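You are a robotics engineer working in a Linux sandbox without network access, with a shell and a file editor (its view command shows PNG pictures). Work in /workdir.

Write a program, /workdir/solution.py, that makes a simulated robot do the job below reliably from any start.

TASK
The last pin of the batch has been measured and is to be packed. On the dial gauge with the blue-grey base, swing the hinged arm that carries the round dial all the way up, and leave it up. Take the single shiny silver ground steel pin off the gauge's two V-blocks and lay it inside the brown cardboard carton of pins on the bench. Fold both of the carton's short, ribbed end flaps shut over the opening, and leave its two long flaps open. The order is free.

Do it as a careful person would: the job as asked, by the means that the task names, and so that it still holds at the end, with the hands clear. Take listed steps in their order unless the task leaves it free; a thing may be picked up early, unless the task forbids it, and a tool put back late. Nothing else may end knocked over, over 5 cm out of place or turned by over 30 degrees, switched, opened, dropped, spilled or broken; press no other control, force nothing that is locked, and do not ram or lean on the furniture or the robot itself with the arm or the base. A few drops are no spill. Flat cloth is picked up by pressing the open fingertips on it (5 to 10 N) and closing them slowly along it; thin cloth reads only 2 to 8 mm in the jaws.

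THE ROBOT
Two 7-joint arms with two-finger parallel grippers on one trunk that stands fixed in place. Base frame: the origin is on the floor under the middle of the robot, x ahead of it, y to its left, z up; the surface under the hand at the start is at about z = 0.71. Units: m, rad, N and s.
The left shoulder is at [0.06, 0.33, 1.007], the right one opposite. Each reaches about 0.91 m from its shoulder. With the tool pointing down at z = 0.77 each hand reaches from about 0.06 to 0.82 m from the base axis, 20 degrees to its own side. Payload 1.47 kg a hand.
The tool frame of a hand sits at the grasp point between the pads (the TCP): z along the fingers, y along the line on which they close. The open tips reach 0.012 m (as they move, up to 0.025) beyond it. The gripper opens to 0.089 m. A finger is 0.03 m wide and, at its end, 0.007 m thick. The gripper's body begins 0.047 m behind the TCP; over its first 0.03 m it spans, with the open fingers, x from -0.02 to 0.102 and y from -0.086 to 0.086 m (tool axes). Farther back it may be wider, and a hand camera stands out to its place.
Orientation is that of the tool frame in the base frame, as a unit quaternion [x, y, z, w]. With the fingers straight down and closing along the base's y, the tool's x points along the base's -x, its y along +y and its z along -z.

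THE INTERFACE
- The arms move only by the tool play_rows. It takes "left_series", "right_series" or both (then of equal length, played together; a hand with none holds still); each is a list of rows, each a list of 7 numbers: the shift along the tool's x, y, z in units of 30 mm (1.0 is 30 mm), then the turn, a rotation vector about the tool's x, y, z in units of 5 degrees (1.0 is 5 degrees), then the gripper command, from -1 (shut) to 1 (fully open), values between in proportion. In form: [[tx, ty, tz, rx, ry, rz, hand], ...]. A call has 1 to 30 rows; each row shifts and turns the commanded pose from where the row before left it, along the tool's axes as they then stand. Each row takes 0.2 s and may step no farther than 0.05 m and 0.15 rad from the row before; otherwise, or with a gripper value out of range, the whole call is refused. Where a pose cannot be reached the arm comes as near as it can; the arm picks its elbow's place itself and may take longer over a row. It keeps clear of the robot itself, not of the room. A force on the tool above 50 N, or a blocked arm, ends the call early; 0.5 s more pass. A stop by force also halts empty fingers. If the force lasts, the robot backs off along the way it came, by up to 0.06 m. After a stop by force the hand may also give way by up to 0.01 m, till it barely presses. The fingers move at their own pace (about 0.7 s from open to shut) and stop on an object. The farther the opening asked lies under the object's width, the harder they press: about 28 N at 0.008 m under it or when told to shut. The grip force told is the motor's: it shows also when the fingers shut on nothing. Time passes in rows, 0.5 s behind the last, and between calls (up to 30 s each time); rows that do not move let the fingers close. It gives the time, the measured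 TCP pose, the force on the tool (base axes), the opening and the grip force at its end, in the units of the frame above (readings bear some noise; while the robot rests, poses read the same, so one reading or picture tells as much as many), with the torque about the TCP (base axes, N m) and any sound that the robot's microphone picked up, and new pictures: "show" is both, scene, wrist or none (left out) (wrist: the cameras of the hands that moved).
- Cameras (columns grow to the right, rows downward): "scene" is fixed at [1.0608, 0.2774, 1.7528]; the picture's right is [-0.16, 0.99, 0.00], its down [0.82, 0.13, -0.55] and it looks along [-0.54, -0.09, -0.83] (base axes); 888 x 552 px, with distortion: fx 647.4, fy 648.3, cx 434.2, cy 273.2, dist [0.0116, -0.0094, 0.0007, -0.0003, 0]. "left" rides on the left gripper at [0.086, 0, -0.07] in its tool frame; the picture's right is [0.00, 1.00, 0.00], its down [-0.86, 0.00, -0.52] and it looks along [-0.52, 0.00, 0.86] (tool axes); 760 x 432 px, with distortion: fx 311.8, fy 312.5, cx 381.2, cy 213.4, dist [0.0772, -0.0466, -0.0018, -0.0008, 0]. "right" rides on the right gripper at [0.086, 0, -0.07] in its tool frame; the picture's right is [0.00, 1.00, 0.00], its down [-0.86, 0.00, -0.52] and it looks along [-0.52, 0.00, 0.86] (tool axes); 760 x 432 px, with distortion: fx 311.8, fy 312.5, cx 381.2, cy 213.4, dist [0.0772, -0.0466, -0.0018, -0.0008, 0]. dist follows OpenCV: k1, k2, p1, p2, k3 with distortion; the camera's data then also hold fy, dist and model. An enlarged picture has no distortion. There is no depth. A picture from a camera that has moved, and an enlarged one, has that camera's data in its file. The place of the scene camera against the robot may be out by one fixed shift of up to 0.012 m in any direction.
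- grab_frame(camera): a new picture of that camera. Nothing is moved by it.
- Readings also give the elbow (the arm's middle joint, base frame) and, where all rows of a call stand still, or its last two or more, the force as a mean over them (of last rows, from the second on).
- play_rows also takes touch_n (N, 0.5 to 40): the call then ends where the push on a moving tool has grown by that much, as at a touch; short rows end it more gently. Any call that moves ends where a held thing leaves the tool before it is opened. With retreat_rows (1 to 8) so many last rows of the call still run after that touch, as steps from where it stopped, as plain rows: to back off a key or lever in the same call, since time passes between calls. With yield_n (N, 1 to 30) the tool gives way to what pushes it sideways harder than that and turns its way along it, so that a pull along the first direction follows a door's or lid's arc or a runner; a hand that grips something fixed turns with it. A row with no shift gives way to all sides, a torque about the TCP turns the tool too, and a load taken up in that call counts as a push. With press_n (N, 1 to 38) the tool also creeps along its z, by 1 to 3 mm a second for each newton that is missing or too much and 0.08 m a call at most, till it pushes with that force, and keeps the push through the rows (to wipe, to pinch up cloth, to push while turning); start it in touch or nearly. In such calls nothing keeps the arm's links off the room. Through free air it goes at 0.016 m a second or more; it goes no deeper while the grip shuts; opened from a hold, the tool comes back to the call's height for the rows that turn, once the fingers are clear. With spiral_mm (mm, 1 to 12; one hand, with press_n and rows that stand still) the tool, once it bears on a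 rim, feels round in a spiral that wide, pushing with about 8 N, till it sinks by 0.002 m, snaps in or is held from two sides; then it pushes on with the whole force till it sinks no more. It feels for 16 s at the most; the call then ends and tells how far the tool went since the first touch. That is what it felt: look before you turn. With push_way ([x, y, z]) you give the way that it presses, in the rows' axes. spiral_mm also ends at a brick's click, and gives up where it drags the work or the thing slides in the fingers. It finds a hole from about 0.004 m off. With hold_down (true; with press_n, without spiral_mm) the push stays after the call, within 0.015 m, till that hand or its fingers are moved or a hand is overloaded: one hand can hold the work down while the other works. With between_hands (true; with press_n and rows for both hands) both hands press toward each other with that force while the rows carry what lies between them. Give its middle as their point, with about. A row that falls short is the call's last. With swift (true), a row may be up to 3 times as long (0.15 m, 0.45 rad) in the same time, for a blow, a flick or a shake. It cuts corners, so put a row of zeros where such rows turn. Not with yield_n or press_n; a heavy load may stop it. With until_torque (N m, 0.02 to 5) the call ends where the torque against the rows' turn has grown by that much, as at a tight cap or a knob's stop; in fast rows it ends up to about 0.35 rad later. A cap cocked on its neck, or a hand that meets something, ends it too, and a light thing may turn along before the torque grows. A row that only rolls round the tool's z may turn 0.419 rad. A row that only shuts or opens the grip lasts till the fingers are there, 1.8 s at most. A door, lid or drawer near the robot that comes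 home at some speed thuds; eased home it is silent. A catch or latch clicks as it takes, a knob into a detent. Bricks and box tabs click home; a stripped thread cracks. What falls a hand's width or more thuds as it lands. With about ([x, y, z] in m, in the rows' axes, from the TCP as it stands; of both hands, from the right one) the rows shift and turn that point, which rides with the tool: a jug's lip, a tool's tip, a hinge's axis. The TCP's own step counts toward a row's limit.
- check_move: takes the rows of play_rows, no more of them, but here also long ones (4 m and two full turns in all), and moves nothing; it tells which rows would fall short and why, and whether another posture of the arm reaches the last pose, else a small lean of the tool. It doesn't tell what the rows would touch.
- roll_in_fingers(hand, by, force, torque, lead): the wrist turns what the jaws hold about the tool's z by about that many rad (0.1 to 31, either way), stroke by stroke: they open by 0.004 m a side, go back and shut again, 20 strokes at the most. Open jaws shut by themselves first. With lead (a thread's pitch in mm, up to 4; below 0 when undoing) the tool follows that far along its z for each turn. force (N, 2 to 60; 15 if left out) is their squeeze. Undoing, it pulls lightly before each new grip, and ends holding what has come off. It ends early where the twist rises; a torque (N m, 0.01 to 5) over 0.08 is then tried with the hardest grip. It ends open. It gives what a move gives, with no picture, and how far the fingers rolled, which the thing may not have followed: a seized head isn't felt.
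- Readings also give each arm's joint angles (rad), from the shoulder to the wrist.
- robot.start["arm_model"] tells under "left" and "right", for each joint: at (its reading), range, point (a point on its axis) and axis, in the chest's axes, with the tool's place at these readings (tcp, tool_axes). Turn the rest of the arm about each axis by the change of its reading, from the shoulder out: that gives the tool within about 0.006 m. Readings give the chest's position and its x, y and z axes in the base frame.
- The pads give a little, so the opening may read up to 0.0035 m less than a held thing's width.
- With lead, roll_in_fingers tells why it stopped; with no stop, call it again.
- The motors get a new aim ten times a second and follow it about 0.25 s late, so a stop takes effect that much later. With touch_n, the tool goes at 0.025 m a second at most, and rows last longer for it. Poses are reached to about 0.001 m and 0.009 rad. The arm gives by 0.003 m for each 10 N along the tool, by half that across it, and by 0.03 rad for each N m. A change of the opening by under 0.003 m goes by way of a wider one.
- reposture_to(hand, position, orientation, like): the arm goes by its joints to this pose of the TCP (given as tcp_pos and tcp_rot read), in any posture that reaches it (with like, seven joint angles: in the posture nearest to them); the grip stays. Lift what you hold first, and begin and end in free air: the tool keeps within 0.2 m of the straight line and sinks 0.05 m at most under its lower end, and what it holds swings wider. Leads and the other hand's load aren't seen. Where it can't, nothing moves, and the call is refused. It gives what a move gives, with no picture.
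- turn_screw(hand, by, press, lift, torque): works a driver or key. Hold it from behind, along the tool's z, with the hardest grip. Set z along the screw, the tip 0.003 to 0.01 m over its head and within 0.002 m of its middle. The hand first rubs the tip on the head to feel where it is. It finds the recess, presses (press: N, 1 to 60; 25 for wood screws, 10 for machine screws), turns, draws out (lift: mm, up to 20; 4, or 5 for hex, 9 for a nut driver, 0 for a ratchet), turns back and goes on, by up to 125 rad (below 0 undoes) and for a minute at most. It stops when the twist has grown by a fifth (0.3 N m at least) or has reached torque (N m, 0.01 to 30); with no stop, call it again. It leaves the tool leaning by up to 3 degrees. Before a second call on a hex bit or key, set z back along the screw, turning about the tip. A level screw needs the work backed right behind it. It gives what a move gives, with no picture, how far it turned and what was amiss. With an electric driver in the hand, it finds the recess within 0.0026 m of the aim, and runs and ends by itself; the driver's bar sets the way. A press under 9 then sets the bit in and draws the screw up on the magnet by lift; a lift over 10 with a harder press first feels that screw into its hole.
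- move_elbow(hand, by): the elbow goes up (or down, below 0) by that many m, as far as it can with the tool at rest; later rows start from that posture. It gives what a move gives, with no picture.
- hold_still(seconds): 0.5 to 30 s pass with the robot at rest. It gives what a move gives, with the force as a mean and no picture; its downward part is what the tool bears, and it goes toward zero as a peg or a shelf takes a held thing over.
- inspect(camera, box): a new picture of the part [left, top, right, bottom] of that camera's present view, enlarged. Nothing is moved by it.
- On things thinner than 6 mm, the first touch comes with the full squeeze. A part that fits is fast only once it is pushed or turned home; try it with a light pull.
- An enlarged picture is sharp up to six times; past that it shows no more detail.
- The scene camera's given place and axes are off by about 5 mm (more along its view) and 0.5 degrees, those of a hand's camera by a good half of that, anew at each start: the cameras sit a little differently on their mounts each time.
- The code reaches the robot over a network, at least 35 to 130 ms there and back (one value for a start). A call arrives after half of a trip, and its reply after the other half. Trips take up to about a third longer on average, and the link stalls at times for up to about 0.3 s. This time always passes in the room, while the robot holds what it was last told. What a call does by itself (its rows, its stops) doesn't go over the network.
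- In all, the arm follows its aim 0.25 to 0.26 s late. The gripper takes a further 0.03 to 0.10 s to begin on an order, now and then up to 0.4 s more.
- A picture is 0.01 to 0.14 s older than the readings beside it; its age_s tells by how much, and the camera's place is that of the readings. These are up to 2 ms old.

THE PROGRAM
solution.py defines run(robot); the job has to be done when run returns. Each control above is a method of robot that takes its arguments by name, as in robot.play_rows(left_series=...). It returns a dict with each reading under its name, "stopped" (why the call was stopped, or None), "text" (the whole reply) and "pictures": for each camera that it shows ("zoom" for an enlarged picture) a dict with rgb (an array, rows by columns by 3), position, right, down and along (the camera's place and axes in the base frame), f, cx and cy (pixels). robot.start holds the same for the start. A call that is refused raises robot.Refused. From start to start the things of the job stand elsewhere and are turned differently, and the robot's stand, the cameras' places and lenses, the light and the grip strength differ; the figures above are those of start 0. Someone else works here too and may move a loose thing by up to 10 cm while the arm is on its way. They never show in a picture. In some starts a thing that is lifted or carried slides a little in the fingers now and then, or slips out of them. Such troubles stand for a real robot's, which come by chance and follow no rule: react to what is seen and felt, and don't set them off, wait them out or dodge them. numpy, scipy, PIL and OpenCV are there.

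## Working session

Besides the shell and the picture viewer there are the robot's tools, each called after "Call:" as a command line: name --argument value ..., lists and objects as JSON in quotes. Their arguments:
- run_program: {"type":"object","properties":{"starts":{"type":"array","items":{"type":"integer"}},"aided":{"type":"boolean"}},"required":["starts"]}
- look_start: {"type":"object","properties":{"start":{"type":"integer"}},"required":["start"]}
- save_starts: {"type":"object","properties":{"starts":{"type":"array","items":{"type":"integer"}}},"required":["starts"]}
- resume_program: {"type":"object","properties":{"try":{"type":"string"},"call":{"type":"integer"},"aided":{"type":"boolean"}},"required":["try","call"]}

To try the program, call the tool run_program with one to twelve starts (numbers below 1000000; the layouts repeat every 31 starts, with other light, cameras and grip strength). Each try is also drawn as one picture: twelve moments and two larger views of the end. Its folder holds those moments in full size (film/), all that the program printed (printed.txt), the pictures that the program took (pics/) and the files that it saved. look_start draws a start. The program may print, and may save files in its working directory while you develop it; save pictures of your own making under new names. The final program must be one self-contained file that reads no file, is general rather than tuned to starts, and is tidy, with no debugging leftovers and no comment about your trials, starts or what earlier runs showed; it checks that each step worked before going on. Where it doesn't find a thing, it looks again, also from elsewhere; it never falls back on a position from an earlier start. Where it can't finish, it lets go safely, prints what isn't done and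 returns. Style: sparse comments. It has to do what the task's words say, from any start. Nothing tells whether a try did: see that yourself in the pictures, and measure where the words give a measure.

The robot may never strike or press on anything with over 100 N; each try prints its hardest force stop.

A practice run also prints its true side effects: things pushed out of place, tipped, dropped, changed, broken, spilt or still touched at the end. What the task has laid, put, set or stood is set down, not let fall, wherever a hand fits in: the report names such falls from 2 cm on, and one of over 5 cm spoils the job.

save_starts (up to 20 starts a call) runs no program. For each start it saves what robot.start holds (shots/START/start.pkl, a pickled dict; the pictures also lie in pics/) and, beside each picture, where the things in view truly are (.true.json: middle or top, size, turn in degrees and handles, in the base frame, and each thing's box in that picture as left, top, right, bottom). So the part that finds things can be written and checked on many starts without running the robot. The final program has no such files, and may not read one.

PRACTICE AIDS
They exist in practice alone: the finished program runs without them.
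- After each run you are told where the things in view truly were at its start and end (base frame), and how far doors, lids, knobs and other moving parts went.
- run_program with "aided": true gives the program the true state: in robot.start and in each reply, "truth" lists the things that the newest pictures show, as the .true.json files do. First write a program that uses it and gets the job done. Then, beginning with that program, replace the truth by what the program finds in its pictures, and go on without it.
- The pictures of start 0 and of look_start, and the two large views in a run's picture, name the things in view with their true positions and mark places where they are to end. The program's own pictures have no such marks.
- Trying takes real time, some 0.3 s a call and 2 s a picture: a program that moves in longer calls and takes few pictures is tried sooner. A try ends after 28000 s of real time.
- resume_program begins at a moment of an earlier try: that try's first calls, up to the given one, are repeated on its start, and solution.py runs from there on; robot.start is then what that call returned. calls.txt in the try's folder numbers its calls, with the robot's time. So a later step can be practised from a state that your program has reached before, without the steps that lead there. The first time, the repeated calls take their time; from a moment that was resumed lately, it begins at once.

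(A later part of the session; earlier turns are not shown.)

View /workdir/runs/012_start103/film.png

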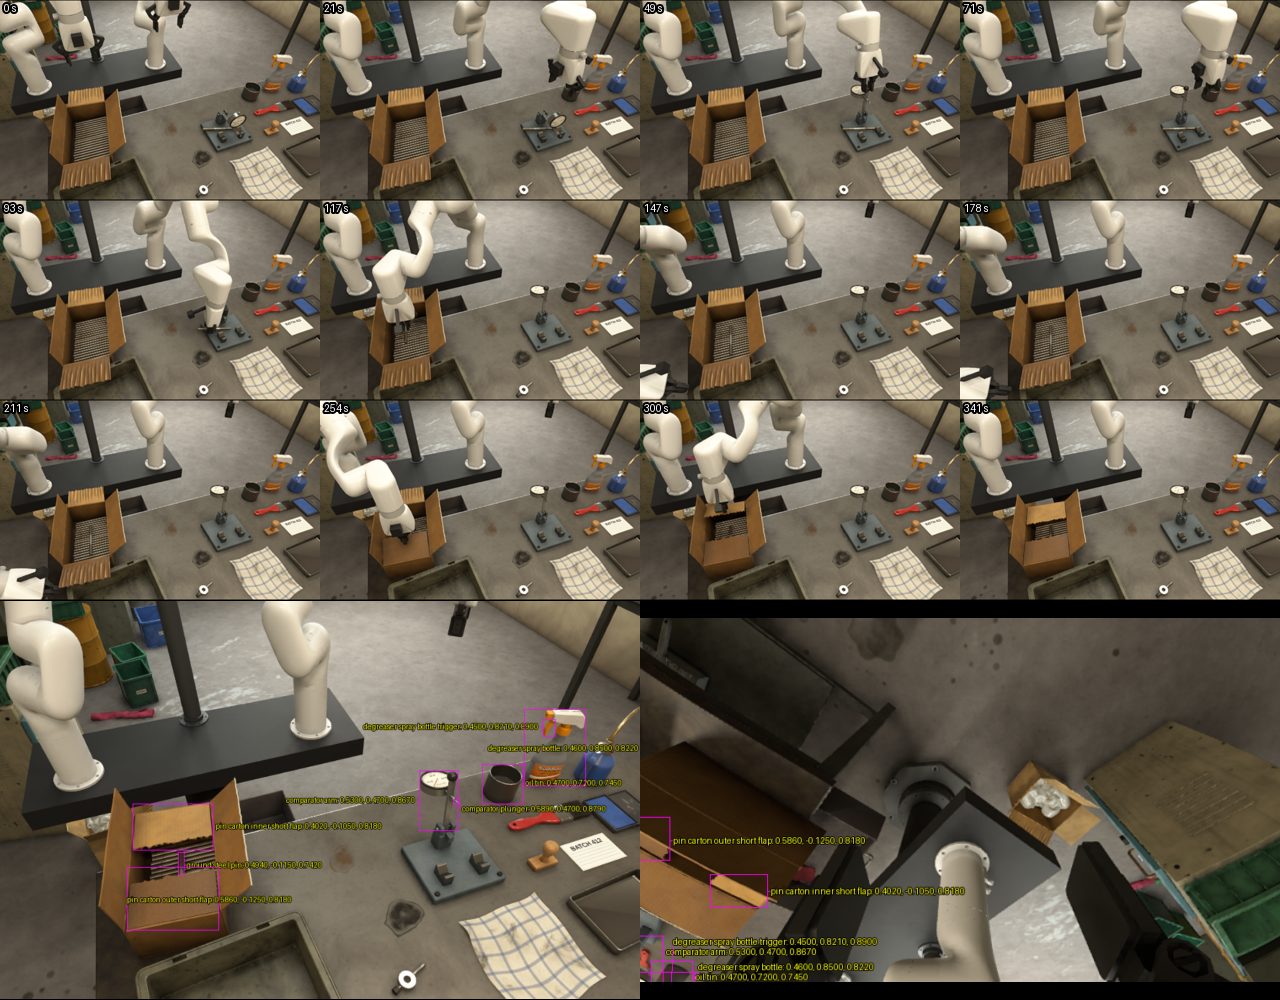

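```bash
cd /workdir; wc -l src/*.py; cat dev/build.sh
```

```text
  286 src/a_geom.py
  170 src/b_hand.py
  257 src/c_plan.py
   91 src/d_view.py
  293 src/e_find.py
  366 src/f_job.py
 1463 total
# usage: build.sh [dev files to append]
cd /workdir/src; cat a_geom.py b_hand.py c_plan.py d_view.py e_find.py f_job.py > ../solution.py
for f in "$@"; do cat ../dev/$f >> ../solution.py; done
```

```bash
cd /workdir; cat src/a_geom.py src/b_hand.py src/c_plan.py
```

```text
"""Raise the dial gauge's arm, lay the ground pin in the carton and fold its short flaps."""
import functools
import itertools
from collections import namedtuple

import cv2
import numpy as np
from scipy.optimize import least_squares, minimize
from scipy.spatial.transform import Rotation

X, Y, Z = np.eye(3)
BENCH_Z = 0.710
TRAVEL_Z = 1.00
PIN_R, PIN_LEN = 0.006, 0.150


class Trouble(Exception):
    """A step did not work; the job looks again and retries it."""


# ---------------------------------------------------------------- geometry

def unit(v):
    v = np.asarray(v, float)
    return v / np.linalg.norm(v, axis=-1, keepdims=True)


def turn(axis, degrees):
    return cv2.Rodrigues(unit(axis) * np.radians(degrees))[0]


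def rotvec(R):
    return Rotation.from_matrix(R).as_rotvec()


def frame(z, x):
    z = unit(z)
    x = unit(x - z * np.dot(x, z))
    return np.column_stack([x, np.cross(z, x), z])


def flat(v):
    return np.asarray(v) * [1, 1, 0]


def heading(degrees):
    return np.array([np.cos(np.radians(degrees)), np.sin(np.radians(degrees)), 0.0])


def blend(a, b, t):
    return a[0] + t * (b[0] - a[0]), a[1] @ cv2.Rodrigues(t * rotvec(a[1].T @ b[1]))[0]


def subdivide(way, step, angle):
    out = [way[0]]
    for a, b in zip(way, way[1:]):
        n = max(np.linalg.norm(b[0] - a[0]) / step, np.linalg.norm(rotvec(a[1].T @ b[1])) / angle)
        n = max(1, int(np.ceil(n)))
        out += [blend(a, b, (i + 1) / n) for i in range(n)]
    return out


def box_points(lo, hi, step):
    axes = [np.linspace(a, b, max(2, int(np.ceil((b - a) / step)) + 1)) for a, b in zip(lo, hi)]
    grid = np.stack(np.meshgrid(*axes), -1).reshape(-1, 3)
    return grid[(np.isclose(grid, lo) | np.isclose(grid, hi)).any(1)]


def box_corners(lo, hi):
    return np.array(list(itertools.product(*zip(lo, hi))))


def disc_points(centre, radii, offsets, count):
    """Rings about the x axis."""
    return np.array([np.add(centre, [x, r * np.cos(a), r * np.sin(a)]) for x in offsets for r in radii
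                     for a in np.linspace(0, 2 * np.pi, count, endpoint=False)])


def box_distance(points, lo, hi):
    d = np.maximum(lo - points, points - hi)
    return np.linalg.norm(np.maximum(d, 0), axis=-1) + np.minimum(d.max(-1), 0)


# ---------------------------------------------------------------- the things of the job

class Pin(namedtuple('Pin', 'centre axis')):
    def line(self, count=31):
        return self.centre + np.linspace(-0.5, 0.5, count)[:, None] * PIN_LEN * self.axis

    def cloud(self, rings=26, count=6):
        points = disc_points([0, 0, 0], [PIN_R], np.linspace(-0.5, 0.5, rings) * PIN_LEN, count)
        return self.centre + points @ frame(np.cross(self.axis, np.cross(Z, self.axis)), self.axis).T

    def solid(self):
        return self.cloud(2, 12)

    def offset(self, other):
        """How far the other pin lies beside this one; a shift along the axis counts less."""
        if other is None:
            return np.inf
        beside = np.linalg.norm(np.cross(other.line(2) - self.centre, self.axis), axis=1).max()
        return max(beside, 0.3 * abs((other.centre - self.centre) @ self.axis))


class Gauge:
    """The dial gauge. Its frame is on the hinge, with x along the lowered arm."""
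    HINGE_Z, UP = 0.792, 100.0
    PLATE = ([-0.025, -0.090, -0.082], [0.130, 0.090, -0.060])
    POST = [([-0.015, -0.021, -0.060], [0.015, 0.021, -0.008]),
            ([-0.012, -0.022, -0.008], [0.012, 0.022, 0.013]),
            ([0.012, -0.008, -0.021], [0.029, 0.008, -0.004])]
    BLOCKS = [([0.064, y, -0.060], [0.106, y + 0.020, -0.030]) for y in (-0.055, 0.035)]
    V_SEAT = -0.0405
    BAR = ([0.0, -0.006, -0.004], [0.124, 0.006, 0.004])
    STEM = ([0.080, -0.004, -0.030], [0.090, 0.004, 0.018])
    CAP = ([0.081, -0.004, 0.086], [0.091, 0.004, 0.098])
    KNOB, KNOB_R = np.array([0.133, 0.0, 0.002]), 0.011
    DIAL, DIAL_R = np.array([0.087, 0.0, 0.052]), 0.036

    def __init__(self, x, y, yaw):
        self.pose = np.array([x, y, yaw])
        self.hinge = np.array([x, y, self.HINGE_Z])
        self.R = turn(Z, yaw)

    def fixed(self, points):
        return self.hinge + np.asarray(points) @ self.R.T

    def swung(self, points, angle):
        return self.fixed(np.asarray(points) @ turn(-Y, angle).T)

    def local(self, points):
        return (points - self.hinge) @ self.R

    def middle(self):
        return self.fixed([0.055, 0.0, -0.045])

    def pin_heights(self, angle):
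        """Where a pin's axis may lie: on the plate, in the V-blocks or across the lowered arm."""
        tops = [self.PLATE[1][2], self.V_SEAT] + [self.BAR[1][2]] * int(angle == 0)
        return [self.HINGE_Z + top + PIN_R for top in tops]

    def on_plate(self, point, margin=0.0):
        p, (lo, hi) = self.local(point)[:2], np.array(self.PLATE)[:, :2]
        return bool(((p > lo + margin) & (p < hi - margin)).all())

    def knob_points(self):
        r = self.KNOB_R
        return np.vstack([disc_points(self.KNOB, [np.sqrt(r * r - x * x)], [x], 12) for x in np.linspace(-r, r, 7)])

    def dial_points(self):
        return np.vstack([disc_points(self.DIAL, [self.DIAL_R], np.linspace(-0.012, 0.012, 5), 40),
                          disc_points(self.DIAL, [0.009, 0.018, 0.027], [-0.012, 0.012], 20)])

    def cloud(self, angle, without=None):
        moving = [box_points(*b, 0.005) for b in (self.BAR, self.STEM, self.CAP)]
        moving += [p for name, p in (('knob', self.knob_points()), ('dial', self.dial_points())) if name != without]
        blocks = np.vstack([box_points(*b, 0.005) for b in self.BLOCKS])
        blocks[:, 2] = np.minimum(blocks[:, 2], self.V_SEAT - 0.0025 + np.abs(blocks[:, 0] - blocks[:, 0].mean()))
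        still = [blocks] + [box_points(*b, 0.005) for b in self.POST]
        return np.vstack([self.swung(np.vstack(moving), angle), self.fixed(np.vstack(still))])

    def plate_solid(self):
        (lo, hi), bevel = np.array(self.PLATE), 0.003
        return self.fixed(np.vstack([box_corners(lo, hi - bevel * Z), box_corners(lo + bevel, hi - flat([bevel] * 3))]))

    def block_solids(self):
        return [self.fixed(box_corners(*b)) for b in self.BLOCKS]

    def post_solids(self):
        return [self.fixed(box_corners(*b)) for b in self.POST]

    def arm_solids(self, angle):
        parts = [box_corners(*b) for b in (self.BAR, self.STEM, self.CAP)] + [self.knob_points(), self.dial_points()]
        return [self.swung(p, angle) for p in parts]

    def fittings(self, angle):
        return self.block_solids() + self.post_solids() + self.arm_solids(angle)

    def plate_cloud(self):
        lo, hi = self.PLATE
        return self.fixed(box_points([lo[0], lo[1], hi[2] - 1e-4], hi, 0.006))


class Carton:
    """The carton. Flaps 0 and 1 are the short ones, 2 and 3 the long ones; 0 degrees is shut."""
    HALF = np.array([0.146, 0.088])
    RIM_Z, FILL_Z = 0.820, 0.736
    SHORT_FLAPS = (0, 1)
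    # outward direction, hinge distance, hinge height, length, half width
    FLAPS = [(-X, 0.145, 0.818, 0.101, 0.082), (X, 0.145, 0.818, 0.101, 0.082),
             (-Y, 0.086, 0.822, 0.084, 0.146), (Y, 0.086, 0.822, 0.089, 0.146)]
    OPEN = (170, 178, 136, 99)

    def __init__(self, x, y, yaw, angles):
        self.pose = np.array([x, y, yaw])
        self.centre = np.array([x, y, 0.0])
        self.R = turn(Z, yaw)
        self.angles = np.array(angles, float)

    def world(self, points):
        return self.centre + np.asarray(points) @ self.R.T

    def local(self, points):
        return (points - self.centre) @ self.R

    def on_flap(self, i, radius, side=0.0, angle=None):
        out, distance, height = self.FLAPS[i][:3]
        a = np.radians(self.angles[i] if angle is None else angle)
        radius, side = np.asarray(radius)[..., None], np.asarray(side)[..., None]
        return self.world(out * distance + Z * height + radius * (Z * np.sin(a) - out * np.cos(a))
                          + side * np.cross(Z, out))

    def flap_corners(self, i, angle=None):
        length, half = self.FLAPS[i][3:]
        return self.on_flap(i, [0, length, length, 0], [-half, -half, half, half], angle)

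    def flap_cloud(self, i, step=0.011):
        length, half = self.FLAPS[i][3:]
        r, s = np.meshgrid(np.linspace(0, length, int(length / step)), np.linspace(-half, half, int(2 * half / step)))
        return self.on_flap(i, r.ravel(), s.ravel())

    def cloud(self, without=None):
        parts = [self.flap_cloud(i) for i in range(4) if i != without]
        for half in (self.HALF, self.HALF - 0.005):
            p = box_points([*-half, BENCH_Z], [*half, self.RIM_Z], 0.012)
            parts.append(self.world(p[np.isclose(np.abs(p[:, :2]), half).any(1)]))
        return np.vstack(parts)

    def level(self, z):
        return self.world(box_corners([*(0.005 - self.HALF), z], [*(self.HALF - 0.005), z]))

    def solids(self):
        body = self.world(box_corners([*-self.HALF, BENCH_Z], [*self.HALF, self.RIM_Z]))
        return [body] + [self.flap_corners(i) for i in range(4)]

    def is_under(self, point):
        return bool((np.abs(self.local(point)[:2]) < self.HALF).all())

    def offset(self, other):
        return np.linalg.norm(self.level(0) - other.level(0), axis=1).max()


# ---------------------------------------------------------------- the gripper's shape

def tip_reach(opening):
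    """How far the fingertips stand out beyond the TCP."""
    return 0.025 - 0.05 * (1 - np.sqrt(1 - ((opening / 2 - 0.011) / 0.05) ** 2))


def trunk_cloud():
    """The robot's own mast, arm bases and mounting plate."""
    boxes = [([-0.03, -0.03, 0.74], [0.03, 0.03, 1.3]), ([0.10, -0.45, 0.72], [0.17, 0.45, 0.75])]
    boxes += [([0.0, y - 0.07, 0.74], [0.13, y + 0.07, 1.08]) for y in (-0.33, 0.33)]
    return np.vstack([box_points(*b, 0.03) for b in boxes])


def gripper_boxes(opening):
    """Boxes over (x, |y|, z) of the tool frame, and the extra room that each should have."""
    w, t = opening / 2, tip_reach(opening)
    parts = np.array([
        (-0.016, 0.016, w, w + 0.007, t - 0.042, t, 0.0),
        (-0.010, 0.010, w, w + 0.013, t - 0.045, t - 0.011, 0.0),
        (-0.015, 0.015, w, w + 0.020, -0.050, t - 0.042, 0.001),
        (-0.009, 0.009, w, w + 0.034, -0.060, t - 0.052, 0.001),
        (-0.008, 0.008, w, min(w + 0.053, 0.088), -0.090, t - 0.062, 0.002),
        (-0.025, 0.032, -1, 0.053, -0.090, -0.047, 0.002),
        (-0.038, 0.038, -1, 0.053, -0.195, -0.090, 0.003),
        (-0.058, -0.030, -1, 0.019, -0.123, -0.083, 0.002),
        (0.035, 0.080, -1, 0.008, -0.130, -0.088, 0.003),
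        (0.072, 0.110, -1, 0.020, -0.102, -0.065, 0.003),
        (-0.060, 0.060, -1, 0.060, -0.320, -0.195, 0.010)])
    return parts[:, 0:6:2], parts[:, 1:6:2], parts[:, 6]


def clearance(cloud, poses, opening, cap=0.03):
    """Least gap between the gripper at these poses and a cloud of points, up to cap."""
    lo, hi, room = gripper_boxes(opening)
    least = cap
    for p, R in poses:
        local = (cloud - p) @ R
        local[:, 1] = np.abs(local[:, 1])
        local = local[((local > lo.min(0) - cap) & (local < hi.max(0) + cap)).all(1)]
        if len(local):
            least = min(least, (box_distance(local[:, None], lo, hi) - room).min())
    return least


# ---------------------------------------------------------------- arms

class Kinematics:
    STRETCH = 0.642

    def __init__(self, model, chest):
        self.at = np.array(model['at'])
        self.lo, self.hi = np.array(model['range']).T
        self.points, self.axes = np.array(model['point']) + chest, unit(model['axis'])
        self.tcp = np.array(model['tcp']) + chest
        self.R = Rotation.from_matrix(np.array(model['tool_axes']).T).as_matrix()
        self.shoulder = self.points[0]

    def forward(self, q):
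        R, t, points, axes = np.eye(3), np.zeros(3), [], []
        for point, axis, change in zip(self.points, self.axes, q - self.at):
            points.append(R @ point + t)
            axes.append(R @ axis)
            R = R @ cv2.Rodrigues(axis * change)[0]
            t = points[-1] - R @ point
        return R @ self.tcp + t, R @ self.R, np.array(points), np.array(axes)

    def inverse(self, pose, q, margin=0.15):
        """Joint angles near q that reach the pose, or None."""
        for _ in range(60):
            p, R, points, axes = self.forward(q)
            error = np.r_[pose[0] - p, 0.25 * cv2.Rodrigues(pose[1] @ R.T)[0].ravel()]
            size = np.linalg.norm(error)
            if size < 5e-4:
                return q
            J = np.vstack([np.cross(axes, p - points).T, 0.25 * axes.T])
            step = J.T @ np.linalg.solve(J @ J.T + 4e-4 * np.eye(6), error * min(1, 0.12 / size))
            q = np.clip(q + step, self.lo + margin, self.hi - margin)
        return None

    def stretch(self, pose):
        """Distance from the shoulder to the wrist."""
        z = pose[1][:, 2]
        d = pose[0] - 0.247 * z - self.shoulder
        return np.hypot(d @ z, np.linalg.norm(np.cross(d, z)) - 0.076)

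    def outward(self, point):
        return unit(flat(point - self.shoulder))

    def eased(self, pose, limit=0.625):
        """The pose, leaned away from the shoulder as far as the reach asks."""
        axis = np.cross(self.outward(pose[0]), Z)
        for lean in range(0, 62, 2):
            leaned = pose[0], turn(axis, lean) @ pose[1]
            if self.stretch(leaned) < limit:
                break
        return leaned

    def posture(self, way):
        """An elbow-up posture at the way's first pose from which all of it can be followed, or None."""
        way = subdivide(way, 0.05, 0.25)
        if max(map(self.stretch, way)) > self.STRETCH:
            return None
        p, R = way[0]
        out = self.outward(p - 0.2 * R[:, 2])
        swing = np.arctan2(out[1], out[0]) * self.axes[0, 2]
        found = [self.inverse(way[0], np.array([swing, 0.2, 0, 1.6, 0, 1.3, roll])) for roll in (0, 2, -2)]
        for first in sorted((q for q in found if q is not None), key=lambda q: abs(q[2]) + 0.3 * abs(q[4])):
            q = first
            for pose in way[1:]:
                q = self.inverse(pose, q)
                if q is None:
                    break
            if q is not None and abs(first[2]) < 1.2 and abs(q[2]) < 1.2:
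                return first
        return None


class Hand:
    FULL = 0.089

    def __init__(self, robot, side, readings):
        self.robot, self.side, self.readings = robot, side, readings
        self.kin = Kinematics(readings['arm_model'][side], np.array(readings['chest position']))
        self.aim = self.pose()
        self.grip = 1.0
        self.held = self.camera_fix = None

    def read(self, name):
        return np.array(self.readings[f'{self.side}_{name}'])

    def pose(self):
        return self.read('tcp_pos'), Rotation.from_quat(self.read('tcp_rot')).as_matrix()

    def width(self):
        return float(self.read('gripper_width'))

    def grips_pin(self):
< truncated lines 381-434 >
...kin.STRETCH) for z in heights])

    def travel(self, way):
        """Goes through free air to the first pose of a way, in a posture that suits the rest of it."""
        self.rise()
        q = self.kin.posture(way)
        if q is None:
            raise Trouble(f'a pose is out of the {self.side} hand\'s reach')
        p, R = way[0]
        try:
            reply = self.robot.reposture_to(hand=self.side, position=p.tolist(), like=q.tolist(),
                                            orientation=Rotation.from_matrix(R).as_quat().tolist())
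        except self.robot.Refused as reason:
            raise Trouble(f'the {self.side} arm found no way ({reason})')
        if self.note(reply, way[0]) or not self.is_at(way[0], 0.008):
            raise Trouble(f'the {self.side} arm did not arrive ({reply["stopped"]})')

    def park(self):
        out = heading(50 * np.sign(self.kin.shoulder[1]))
        pose = flat(self.kin.shoulder) + 0.36 * out + 1.12 * Z, frame(-Z, out)
        if not self.is_at(pose, 0.01):
            self.travel([pose])


# ---------------------------------------------------------------- planning

Swing = namedtuple('Swing', 'hand opening squeeze approach arc')
Grasp = namedtuple('Grasp', 'hand opening approach strokes escape held score')
Fold = namedtuple('Fold', 'key hand approach sweep')
PIN_DEPTH, LIFT = 0.020, 0.007


def from_above(hand, pose, step=0.04):
    """A way that comes straight down to the pose from the travel height."""
    p, R = pose
    n = max(1, int(np.ceil((TRAVEL_Z - p[2]) / step)))
    heights = np.linspace(max(TRAVEL_Z, p[2] + 0.02), p[2], n + 1)[:-1]
    return [hand.kin.eased((np.r_[p[:2], z], R), hand.kin.STRETCH - 0.002) for z in heights] + [pose]


def plan_swing(hands, gauge, others):
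    """Holds the knob, or the dial's case where the knob is out of reach; the grip turns on its own axis."""
    knob = [('knob', gauge.KNOB + 0.003 * X, 0.015, 0.044, 0.010, lean, 30, side)
            for lean in (-8, -4, 0, 4) for side in (0, 16, -16)]
    dial = [('dial', gauge.DIAL, 0.008, Hand.FULL, 0.067, lean, 55, 0) for lean in (10, 20, 30, 40)]
    for (part, point, depth, opening, squeeze, lean, gain, side), hand in itertools.product(knob + dial, hands):
        def pose(angle):
            slip = lean + gain * angle / gauge.UP - angle
            R = gauge.R @ turn(-Y, angle) @ turn(X, side) @ turn(-Y, slip) @ frame(-Z, X)
            return gauge.swung(point, angle) - depth * R[:, 2], R
        p, R = pose(0)
        approach = from_above(hand, hand.kin.eased((p - 0.03 * R[:, 2], R), hand.kin.STRETCH)) + [(p, R)]
        angles = np.linspace(0, gauge.UP, 6)
        if max(hand.kin.stretch(pose(a)) for a in angles) > hand.kin.STRETCH:
            continue
        gaps = [clearance(np.vstack([gauge.cloud(a, part), others]), [pose(a)], opening) for a in angles]
        gaps.append(clearance(np.vstack([gauge.cloud(0), others]), subdivide(approach, 0.015, 0.1), opening))
        if min(gaps) > 0.004 and hand.kin.posture(approach + [pose(a) for a in angles]) is not None:
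            return Swing(hand, opening, squeeze, approach, pose)
    raise Trouble('no hand can get at the gauge arm')


def pin_in_world(held, pose):
    return Pin(pose[0] + pose[1] @ held.centre, pose[1] @ held.axis)


def pin_clearance(cloud, held, poses):
    least = 0.03
    for pose in poses:
        centre, axis = pin_in_world(held, pose)
        d = cloud - centre
        d -= np.clip(d @ axis, PIN_R - PIN_LEN / 2, PIN_LEN / 2 - PIN_R)[:, None] * axis
        least = min(least, np.linalg.norm(d, axis=1).min() - PIN_R)
    return least


def laying_pose(held, pin):
    """The tool pose that puts the held pin there, with the fingers pointing down."""
    R = frame(np.cross(pin.axis, np.cross(-Z, pin.axis)), pin.axis) @ \
        frame(np.cross(held.axis, np.cross(Z, held.axis)), held.axis).T
    return pin.centre - R @ held.centre, R


def escape_moves(pin, cloud):
    """Level moves (shift, twist), best first, after which the pin can go straight up; with the room they leave."""
    cloud = cloud[np.linalg.norm(flat(cloud - pin.centre), axis=1) < 0.22]
    itself, across, moves = Pin(np.zeros(3), pin.axis), np.cross(Z, pin.axis), []
    at_rest = pin_clearance(cloud, itself, [(pin.centre + LIFT * Z, np.eye(3))])
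    for a, b, twist in itertools.product((0, 0.006, -0.006, 0.014, -0.014, 0.025, -0.025),
                                         (0, 0.03, -0.03, 0.06, -0.06, 0.1, -0.1), (0, 10, -10, 20, -20)):
        start, shift = pin.centre + LIFT * Z, a * across + b * pin.axis
        level = [(start + t * shift, turn(Z, t * twist)) for t in (0.12, 0.3, 0.5, 0.75, 1)]
        near = pin_clearance(cloud, itself, level)
        if near < min(at_rest - 0.0005, 0.003):
            continue
        up = [(start + shift + h * Z, turn(Z, twist)) for h in np.arange(0, 0.2, 0.008)]
        room = pin_clearance(cloud, itself, up)
        cost = 0.02 * np.linalg.norm(shift) + 5e-5 * abs(twist) + 0.5 * max(0.003 - near, 0)
        if room > 0.001:
            moves.append((min(room, 0.008) - cost, shift, twist))
    return sorted(moves, key=lambda m: -m[0])[:40]


def plan_escape(hand, pose, pin, moves, cloud):
    """The first of the moves that the gripper has room for."""
    p, R = pose[0] + LIFT * Z, pose[1]
    at_rest = clearance(cloud, [pose], 2 * PIN_R)
    for score, shift, twist in moves:
        aside = pin.centre + shift + turn(Z, twist) @ (p - pin.centre), turn(Z, twist) @ R
        way = [(p, R)] + from_above(hand, aside)[::-1]
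        if max(map(hand.kin.stretch, way)) <= hand.kin.STRETCH and \
                clearance(cloud, subdivide(way, 0.012, 0.1), 2 * PIN_R) > min(0.6 * at_rest, 0.005):
            return score, way
    return -np.inf, None


def plan_packing(hand, held, carton):
    """A way down into the carton that lays the pin lengthwise on the others, or None."""
    cloud, options = carton.cloud(), []
    for sign, along, across in itertools.product((1, -1), np.linspace(-0.04, 0.04, 5), (0, 0.008, -0.008)):
        pin = Pin(carton.world([along, across, carton.FILL_Z + PIN_R]), sign * carton.R[:, 0])
        p, R = laying_pose(held, pin)
        stretch = hand.kin.stretch((p, R))
        if stretch < hand.kin.STRETCH - 0.003:
            facing = R[:, 0] @ hand.kin.outward(p)
            options.append((abs(along) + 3 * abs(across) + 3 * max(stretch - 0.615, 0) - 0.02 * facing, (p, R)))
    for _, (p, R) in sorted(options, key=lambda o: o[0]):
        way = from_above(hand, (p, R)) + [(p - 0.014 * Z, R)]
        poses = subdivide(way, 0.025, 0.1)
        if clearance(cloud, poses, 0.020) > 0.010 and pin_clearance(cloud, held, poses) > 0.015 \
                and hand.kin.posture(way) is not None:
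            return way
    return None


def plan_setting_down(hand, hands, spots, cloud):
    """A way down to the bench, at a bare spot that suits both hands."""
    options = []
    for (clutter, centre, axis), sign in itertools.product(spots, (1, -1)):
        p, R = laying_pose(hand.held, Pin(centre, sign * axis))
        stretch = max(h.kin.stretch((p, R)) for h in hands)
        if hand.kin.stretch((p, R)) < hand.kin.STRETCH - 0.003:
            options.append((clutter + 5 * max(stretch - 0.61, 0) - 0.02 * R[:, 0] @ hand.kin.outward(p), (p, R)))
    for _, (p, R) in sorted(options, key=lambda o: o[0]):
        way = from_above(hand, (p, R)) + [(p - 0.014 * Z, R)]
        poses = subdivide(way, 0.025, 0.1)
        if min(clearance(cloud, poses, 0.034), pin_clearance(cloud, hand.held, poses)) > 0.022 \
                and hand.kin.posture(way) is not None:
            return way
    raise Trouble('there is no free place to put the pin down')


def grasp_poses(hands, pin, cloud, raised):
    """Collision-free grasps as (gap, cost, hand, pose, opening, distance from the pin's middle)."""
    down = np.cross(pin.axis, np.cross(-Z, pin.axis))
    leans = [(0, 0), (0, 15), (0, -15), (0, 30), (0, -30)] if raised else [(0, 0), (8, 0), (-8, 0), (0, 9), (0, -9)]
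    spots = np.linspace(-0.036, 0.036, 13) if raised else np.linspace(-0.072, 0.072, 25)
    for hand, sign, (pitch, lean), along in itertools.product(hands, (1, -1), leans, spots):
        R = frame(down, sign * pin.axis) @ turn(Y, pitch) @ turn(X, lean)
        shallow = bool(pitch or lean) and not raised
        depth = PIN_DEPTH + 0.002 * shallow - 0.004 * raised
        pose = pin.centre + along * pin.axis - depth * R[:, 2], R
        stretch = hand.kin.stretch(pose)
        if stretch > hand.kin.STRETCH or (pitch and abs(along) > 0.055):
            continue
        cost = 0.03 * abs(along) + 0.006 * shallow + 2e-5 * abs(lean) + 0.08 * max(stretch - 0.62, 0) \
            + 0.0003 * (1 - R[:, 0] @ hand.kin.outward(pose[0]))
        for opening in (0.022,) if shallow and lean else (0.022, 0.027, 0.034):
            gap = min(clearance(cloud, [pose], opening), opening / 2 - PIN_R, 0.009)
            if gap > 0:
                yield gap, cost, hand, pose, opening, along


def plan_grasp(hands, pin, cloud, gauge, carton):
    """The roomiest grasp, by preference one with which that hand also reaches into the carton.

    The pin sags when it is held near an end. There it is first drawn along its axis and then gripped anew.
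    """
    raised = gauge.local(pin.centre)[2] > gauge.PLATE[1][2] + 3 * PIN_R
    itself = Pin(np.zeros(3), pin.axis)

    @functools.lru_cache(None)
    def after_feeding(feed):
        fed = Pin(pin.centre + feed * pin.axis, pin.axis)
        gaps = [pin_clearance(cloud, itself, [(c, np.eye(3))]) for c in (pin.centre, fed.centre)]
        falls = gauge.on_plate(pin.centre) and not gauge.on_plate(fed.centre, 0.010)
        if feed and (raised or falls or gaps[1] < min(gaps[0] - 0.001, 0.002)):
            return fed, []
        return fed, escape_moves(fed, cloud)

    options = []
    for gap, cost, hand, pose, opening, along in grasp_poses(hands, pin, cloud, raised):
        feeds = [along - np.sign(along) * left for left in (0, 0.012, 0.024) if left < abs(along) - 0.02]
        for feed in feeds + [0.0] * int(abs(along) < 0.037):
            extra = 0.002 * bool(feed) + 0.05 * abs(along - feed) + 0.3 * max(abs(along - feed) - 0.025 - 0.011 * raised, 0)
            options.append((gap, cost + extra, hand, pose, opening, round(feed, 3)))
    best, best_score, packs = None, -np.inf, {}
    for gap, cost, hand, pose, opening, feed in sorted(options, key=lambda o: o[1] - o[0]):
        if gap - cost + 0.008 <= best_score:
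            break
        fed, moves = after_feeding(feed)
        if not moves or gap - cost + moves[0][0] <= best_score:
            continue
        held = Pin((fed.centre - pose[0]) @ pose[1], pin.axis @ pose[1])
        key = hand.side, *np.round(held.centre, 3), *np.round(held.axis * np.sign(held.axis[0]), 2)
        if key not in packs:
            packs[key] = plan_packing(hand, held, carton) is not None
        if not packs[key]:
            cost += 0.004 if gauge.on_plate(pin.centre) else 0.03
        approach = from_above(hand, pose)
        count = int(np.ceil(abs(feed) / 0.031))
        strokes = [(pose[0] + feed / count * pin.axis, pose[1]) for _ in range(count)]
        drawn = strokes[:1]
        gap = min(gap, clearance(cloud, subdivide(approach, 0.012, 0.1), opening),
                  clearance(cloud, subdivide([pose] + drawn, 0.012, 0.1), opening))
        if gap <= 0 or gap - cost + moves[0][0] <= best_score:
            continue
        room, escape = plan_escape(hand, pose, fed, moves, cloud)
        if gap - cost + room > best_score and hand.kin.posture(approach + drawn + escape) is not None:
            best_score = gap - cost + room
            best = Grasp(hand, opening, approach, strokes, escape, held, best_score)
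    return best


def plan_fold(hands, carton, i, others, failed):
    """The shut fingers slip under the flap's edge, lift it and sweep it over to just short of shut."""
    cloud, flap = np.vstack([carton.cloud(without=i), others]), carton.flap_cloud(i, 0.004)
    out = carton.R @ carton.FLAPS[i][0]
    length, half = carton.FLAPS[i][3:]
    start = carton.angles[i]
    below = unit(carton.on_flap(i, length, 0, start + 1) - carton.on_flap(i, length, 0, start - 1))

    def pose(angle, hand, bearing, lean, roll):
        entering = np.interp(angle, [75, 125], [0, 1])
        radius = length - 0.024 + 0.013 * entering * (abs(bearing) < 45)
        side = np.clip(bearing / 60, -1, 1) * (half - 0.011) * entering
        tip = carton.on_flap(i, radius, side, angle)
        first = frame(-Z - np.tan(np.radians(lean)) * turn(Z, bearing) @ out, Z) @ turn(Z, roll)
        last = hand.kin.eased((tip + 0.024 * Z, frame(-Z, out * np.sign(first[:, 0] @ out))), 0.632)
        R = blend((tip, first), last, np.interp(angle, [65, 165], [1, 0]))[1]
        return tip - tip_reach(0) * R[:, 2], R

    options = []
    bearings = {side * b for b in (0, 30, 60, 90, 96, 102, 110) for side in (1, -1)}
    for choice in itertools.product(hands, sorted(bearings), (48, 38), (0, 20, -20)):
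        hand, bearing, lean, roll = choice
        p, R = pose(start, *choice)
        stretch = hand.kin.stretch((p + 0.03 * below, R))
        if stretch < hand.kin.STRETCH:
            options.append((abs(bearing) / 100 + (48 - lean) / 30 + abs(roll) / 100 + 0.3 * stretch
                            + 12 * max(stretch - 0.59, 0) + 2 * failed.count((i, hand.side, bearing)), choice))
    options.sort(key=lambda o: o[0])
    for need, (_, choice) in itertools.product((0.016, 0.006), options):
        hand, bearing = choice[:2]
        p, R = pose(start, *choice)
        depths = [d for d in np.arange(0.015, 0.045, 0.003) if clearance(flap, [(p + d * below, R)], 0.0) > 0.001]
        if not depths:
            continue
        under = p + depths[0] * below, R
        entry = under[0] - 0.045 * R[:, 2] + 0.014 * unit(flat(-R[:, 2])) + 0.005 * below, R
        approach = from_above(hand, entry) + [under]
        if clearance(cloud, approach, 0.0) < need or clearance(flap, subdivide(approach[:-1], 0.015, 1), 0.0) < 0.008:
            continue
        sweep = [pose(a, *choice) for a in np.linspace(start, 14, 2 + int(start / 12))]
        whole = sweep + [(sweep[-1][0] - 0.018 * Z, sweep[-1][1])]
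        if clearance(cloud, whole, 0.0) > need and hand.kin.posture(approach + whole) is not None:
            return Fold((i, hand.side, bearing), hand, approach, sweep)
    raise Trouble('no hand can get under a short flap')


def viewpoint(hand, target, height, roll, ahead, shift=0.0):
    """The tool points at the target from that height, rolled about its axis; ahead tips the camera's view up."""
    out = hand.kin.outward(target)
    for lean in range(0, 62, 3):
        R = turn(np.cross(out, Z), lean) @ frame(-Z, turn(Z, roll) @ out)
        pose = target + shift - R[:, 2] * (target[2] - height) / R[2, 2], R @ turn(Y, ahead)
        if hand.kin.stretch(pose) < 0.62:
            break
    return pose
```

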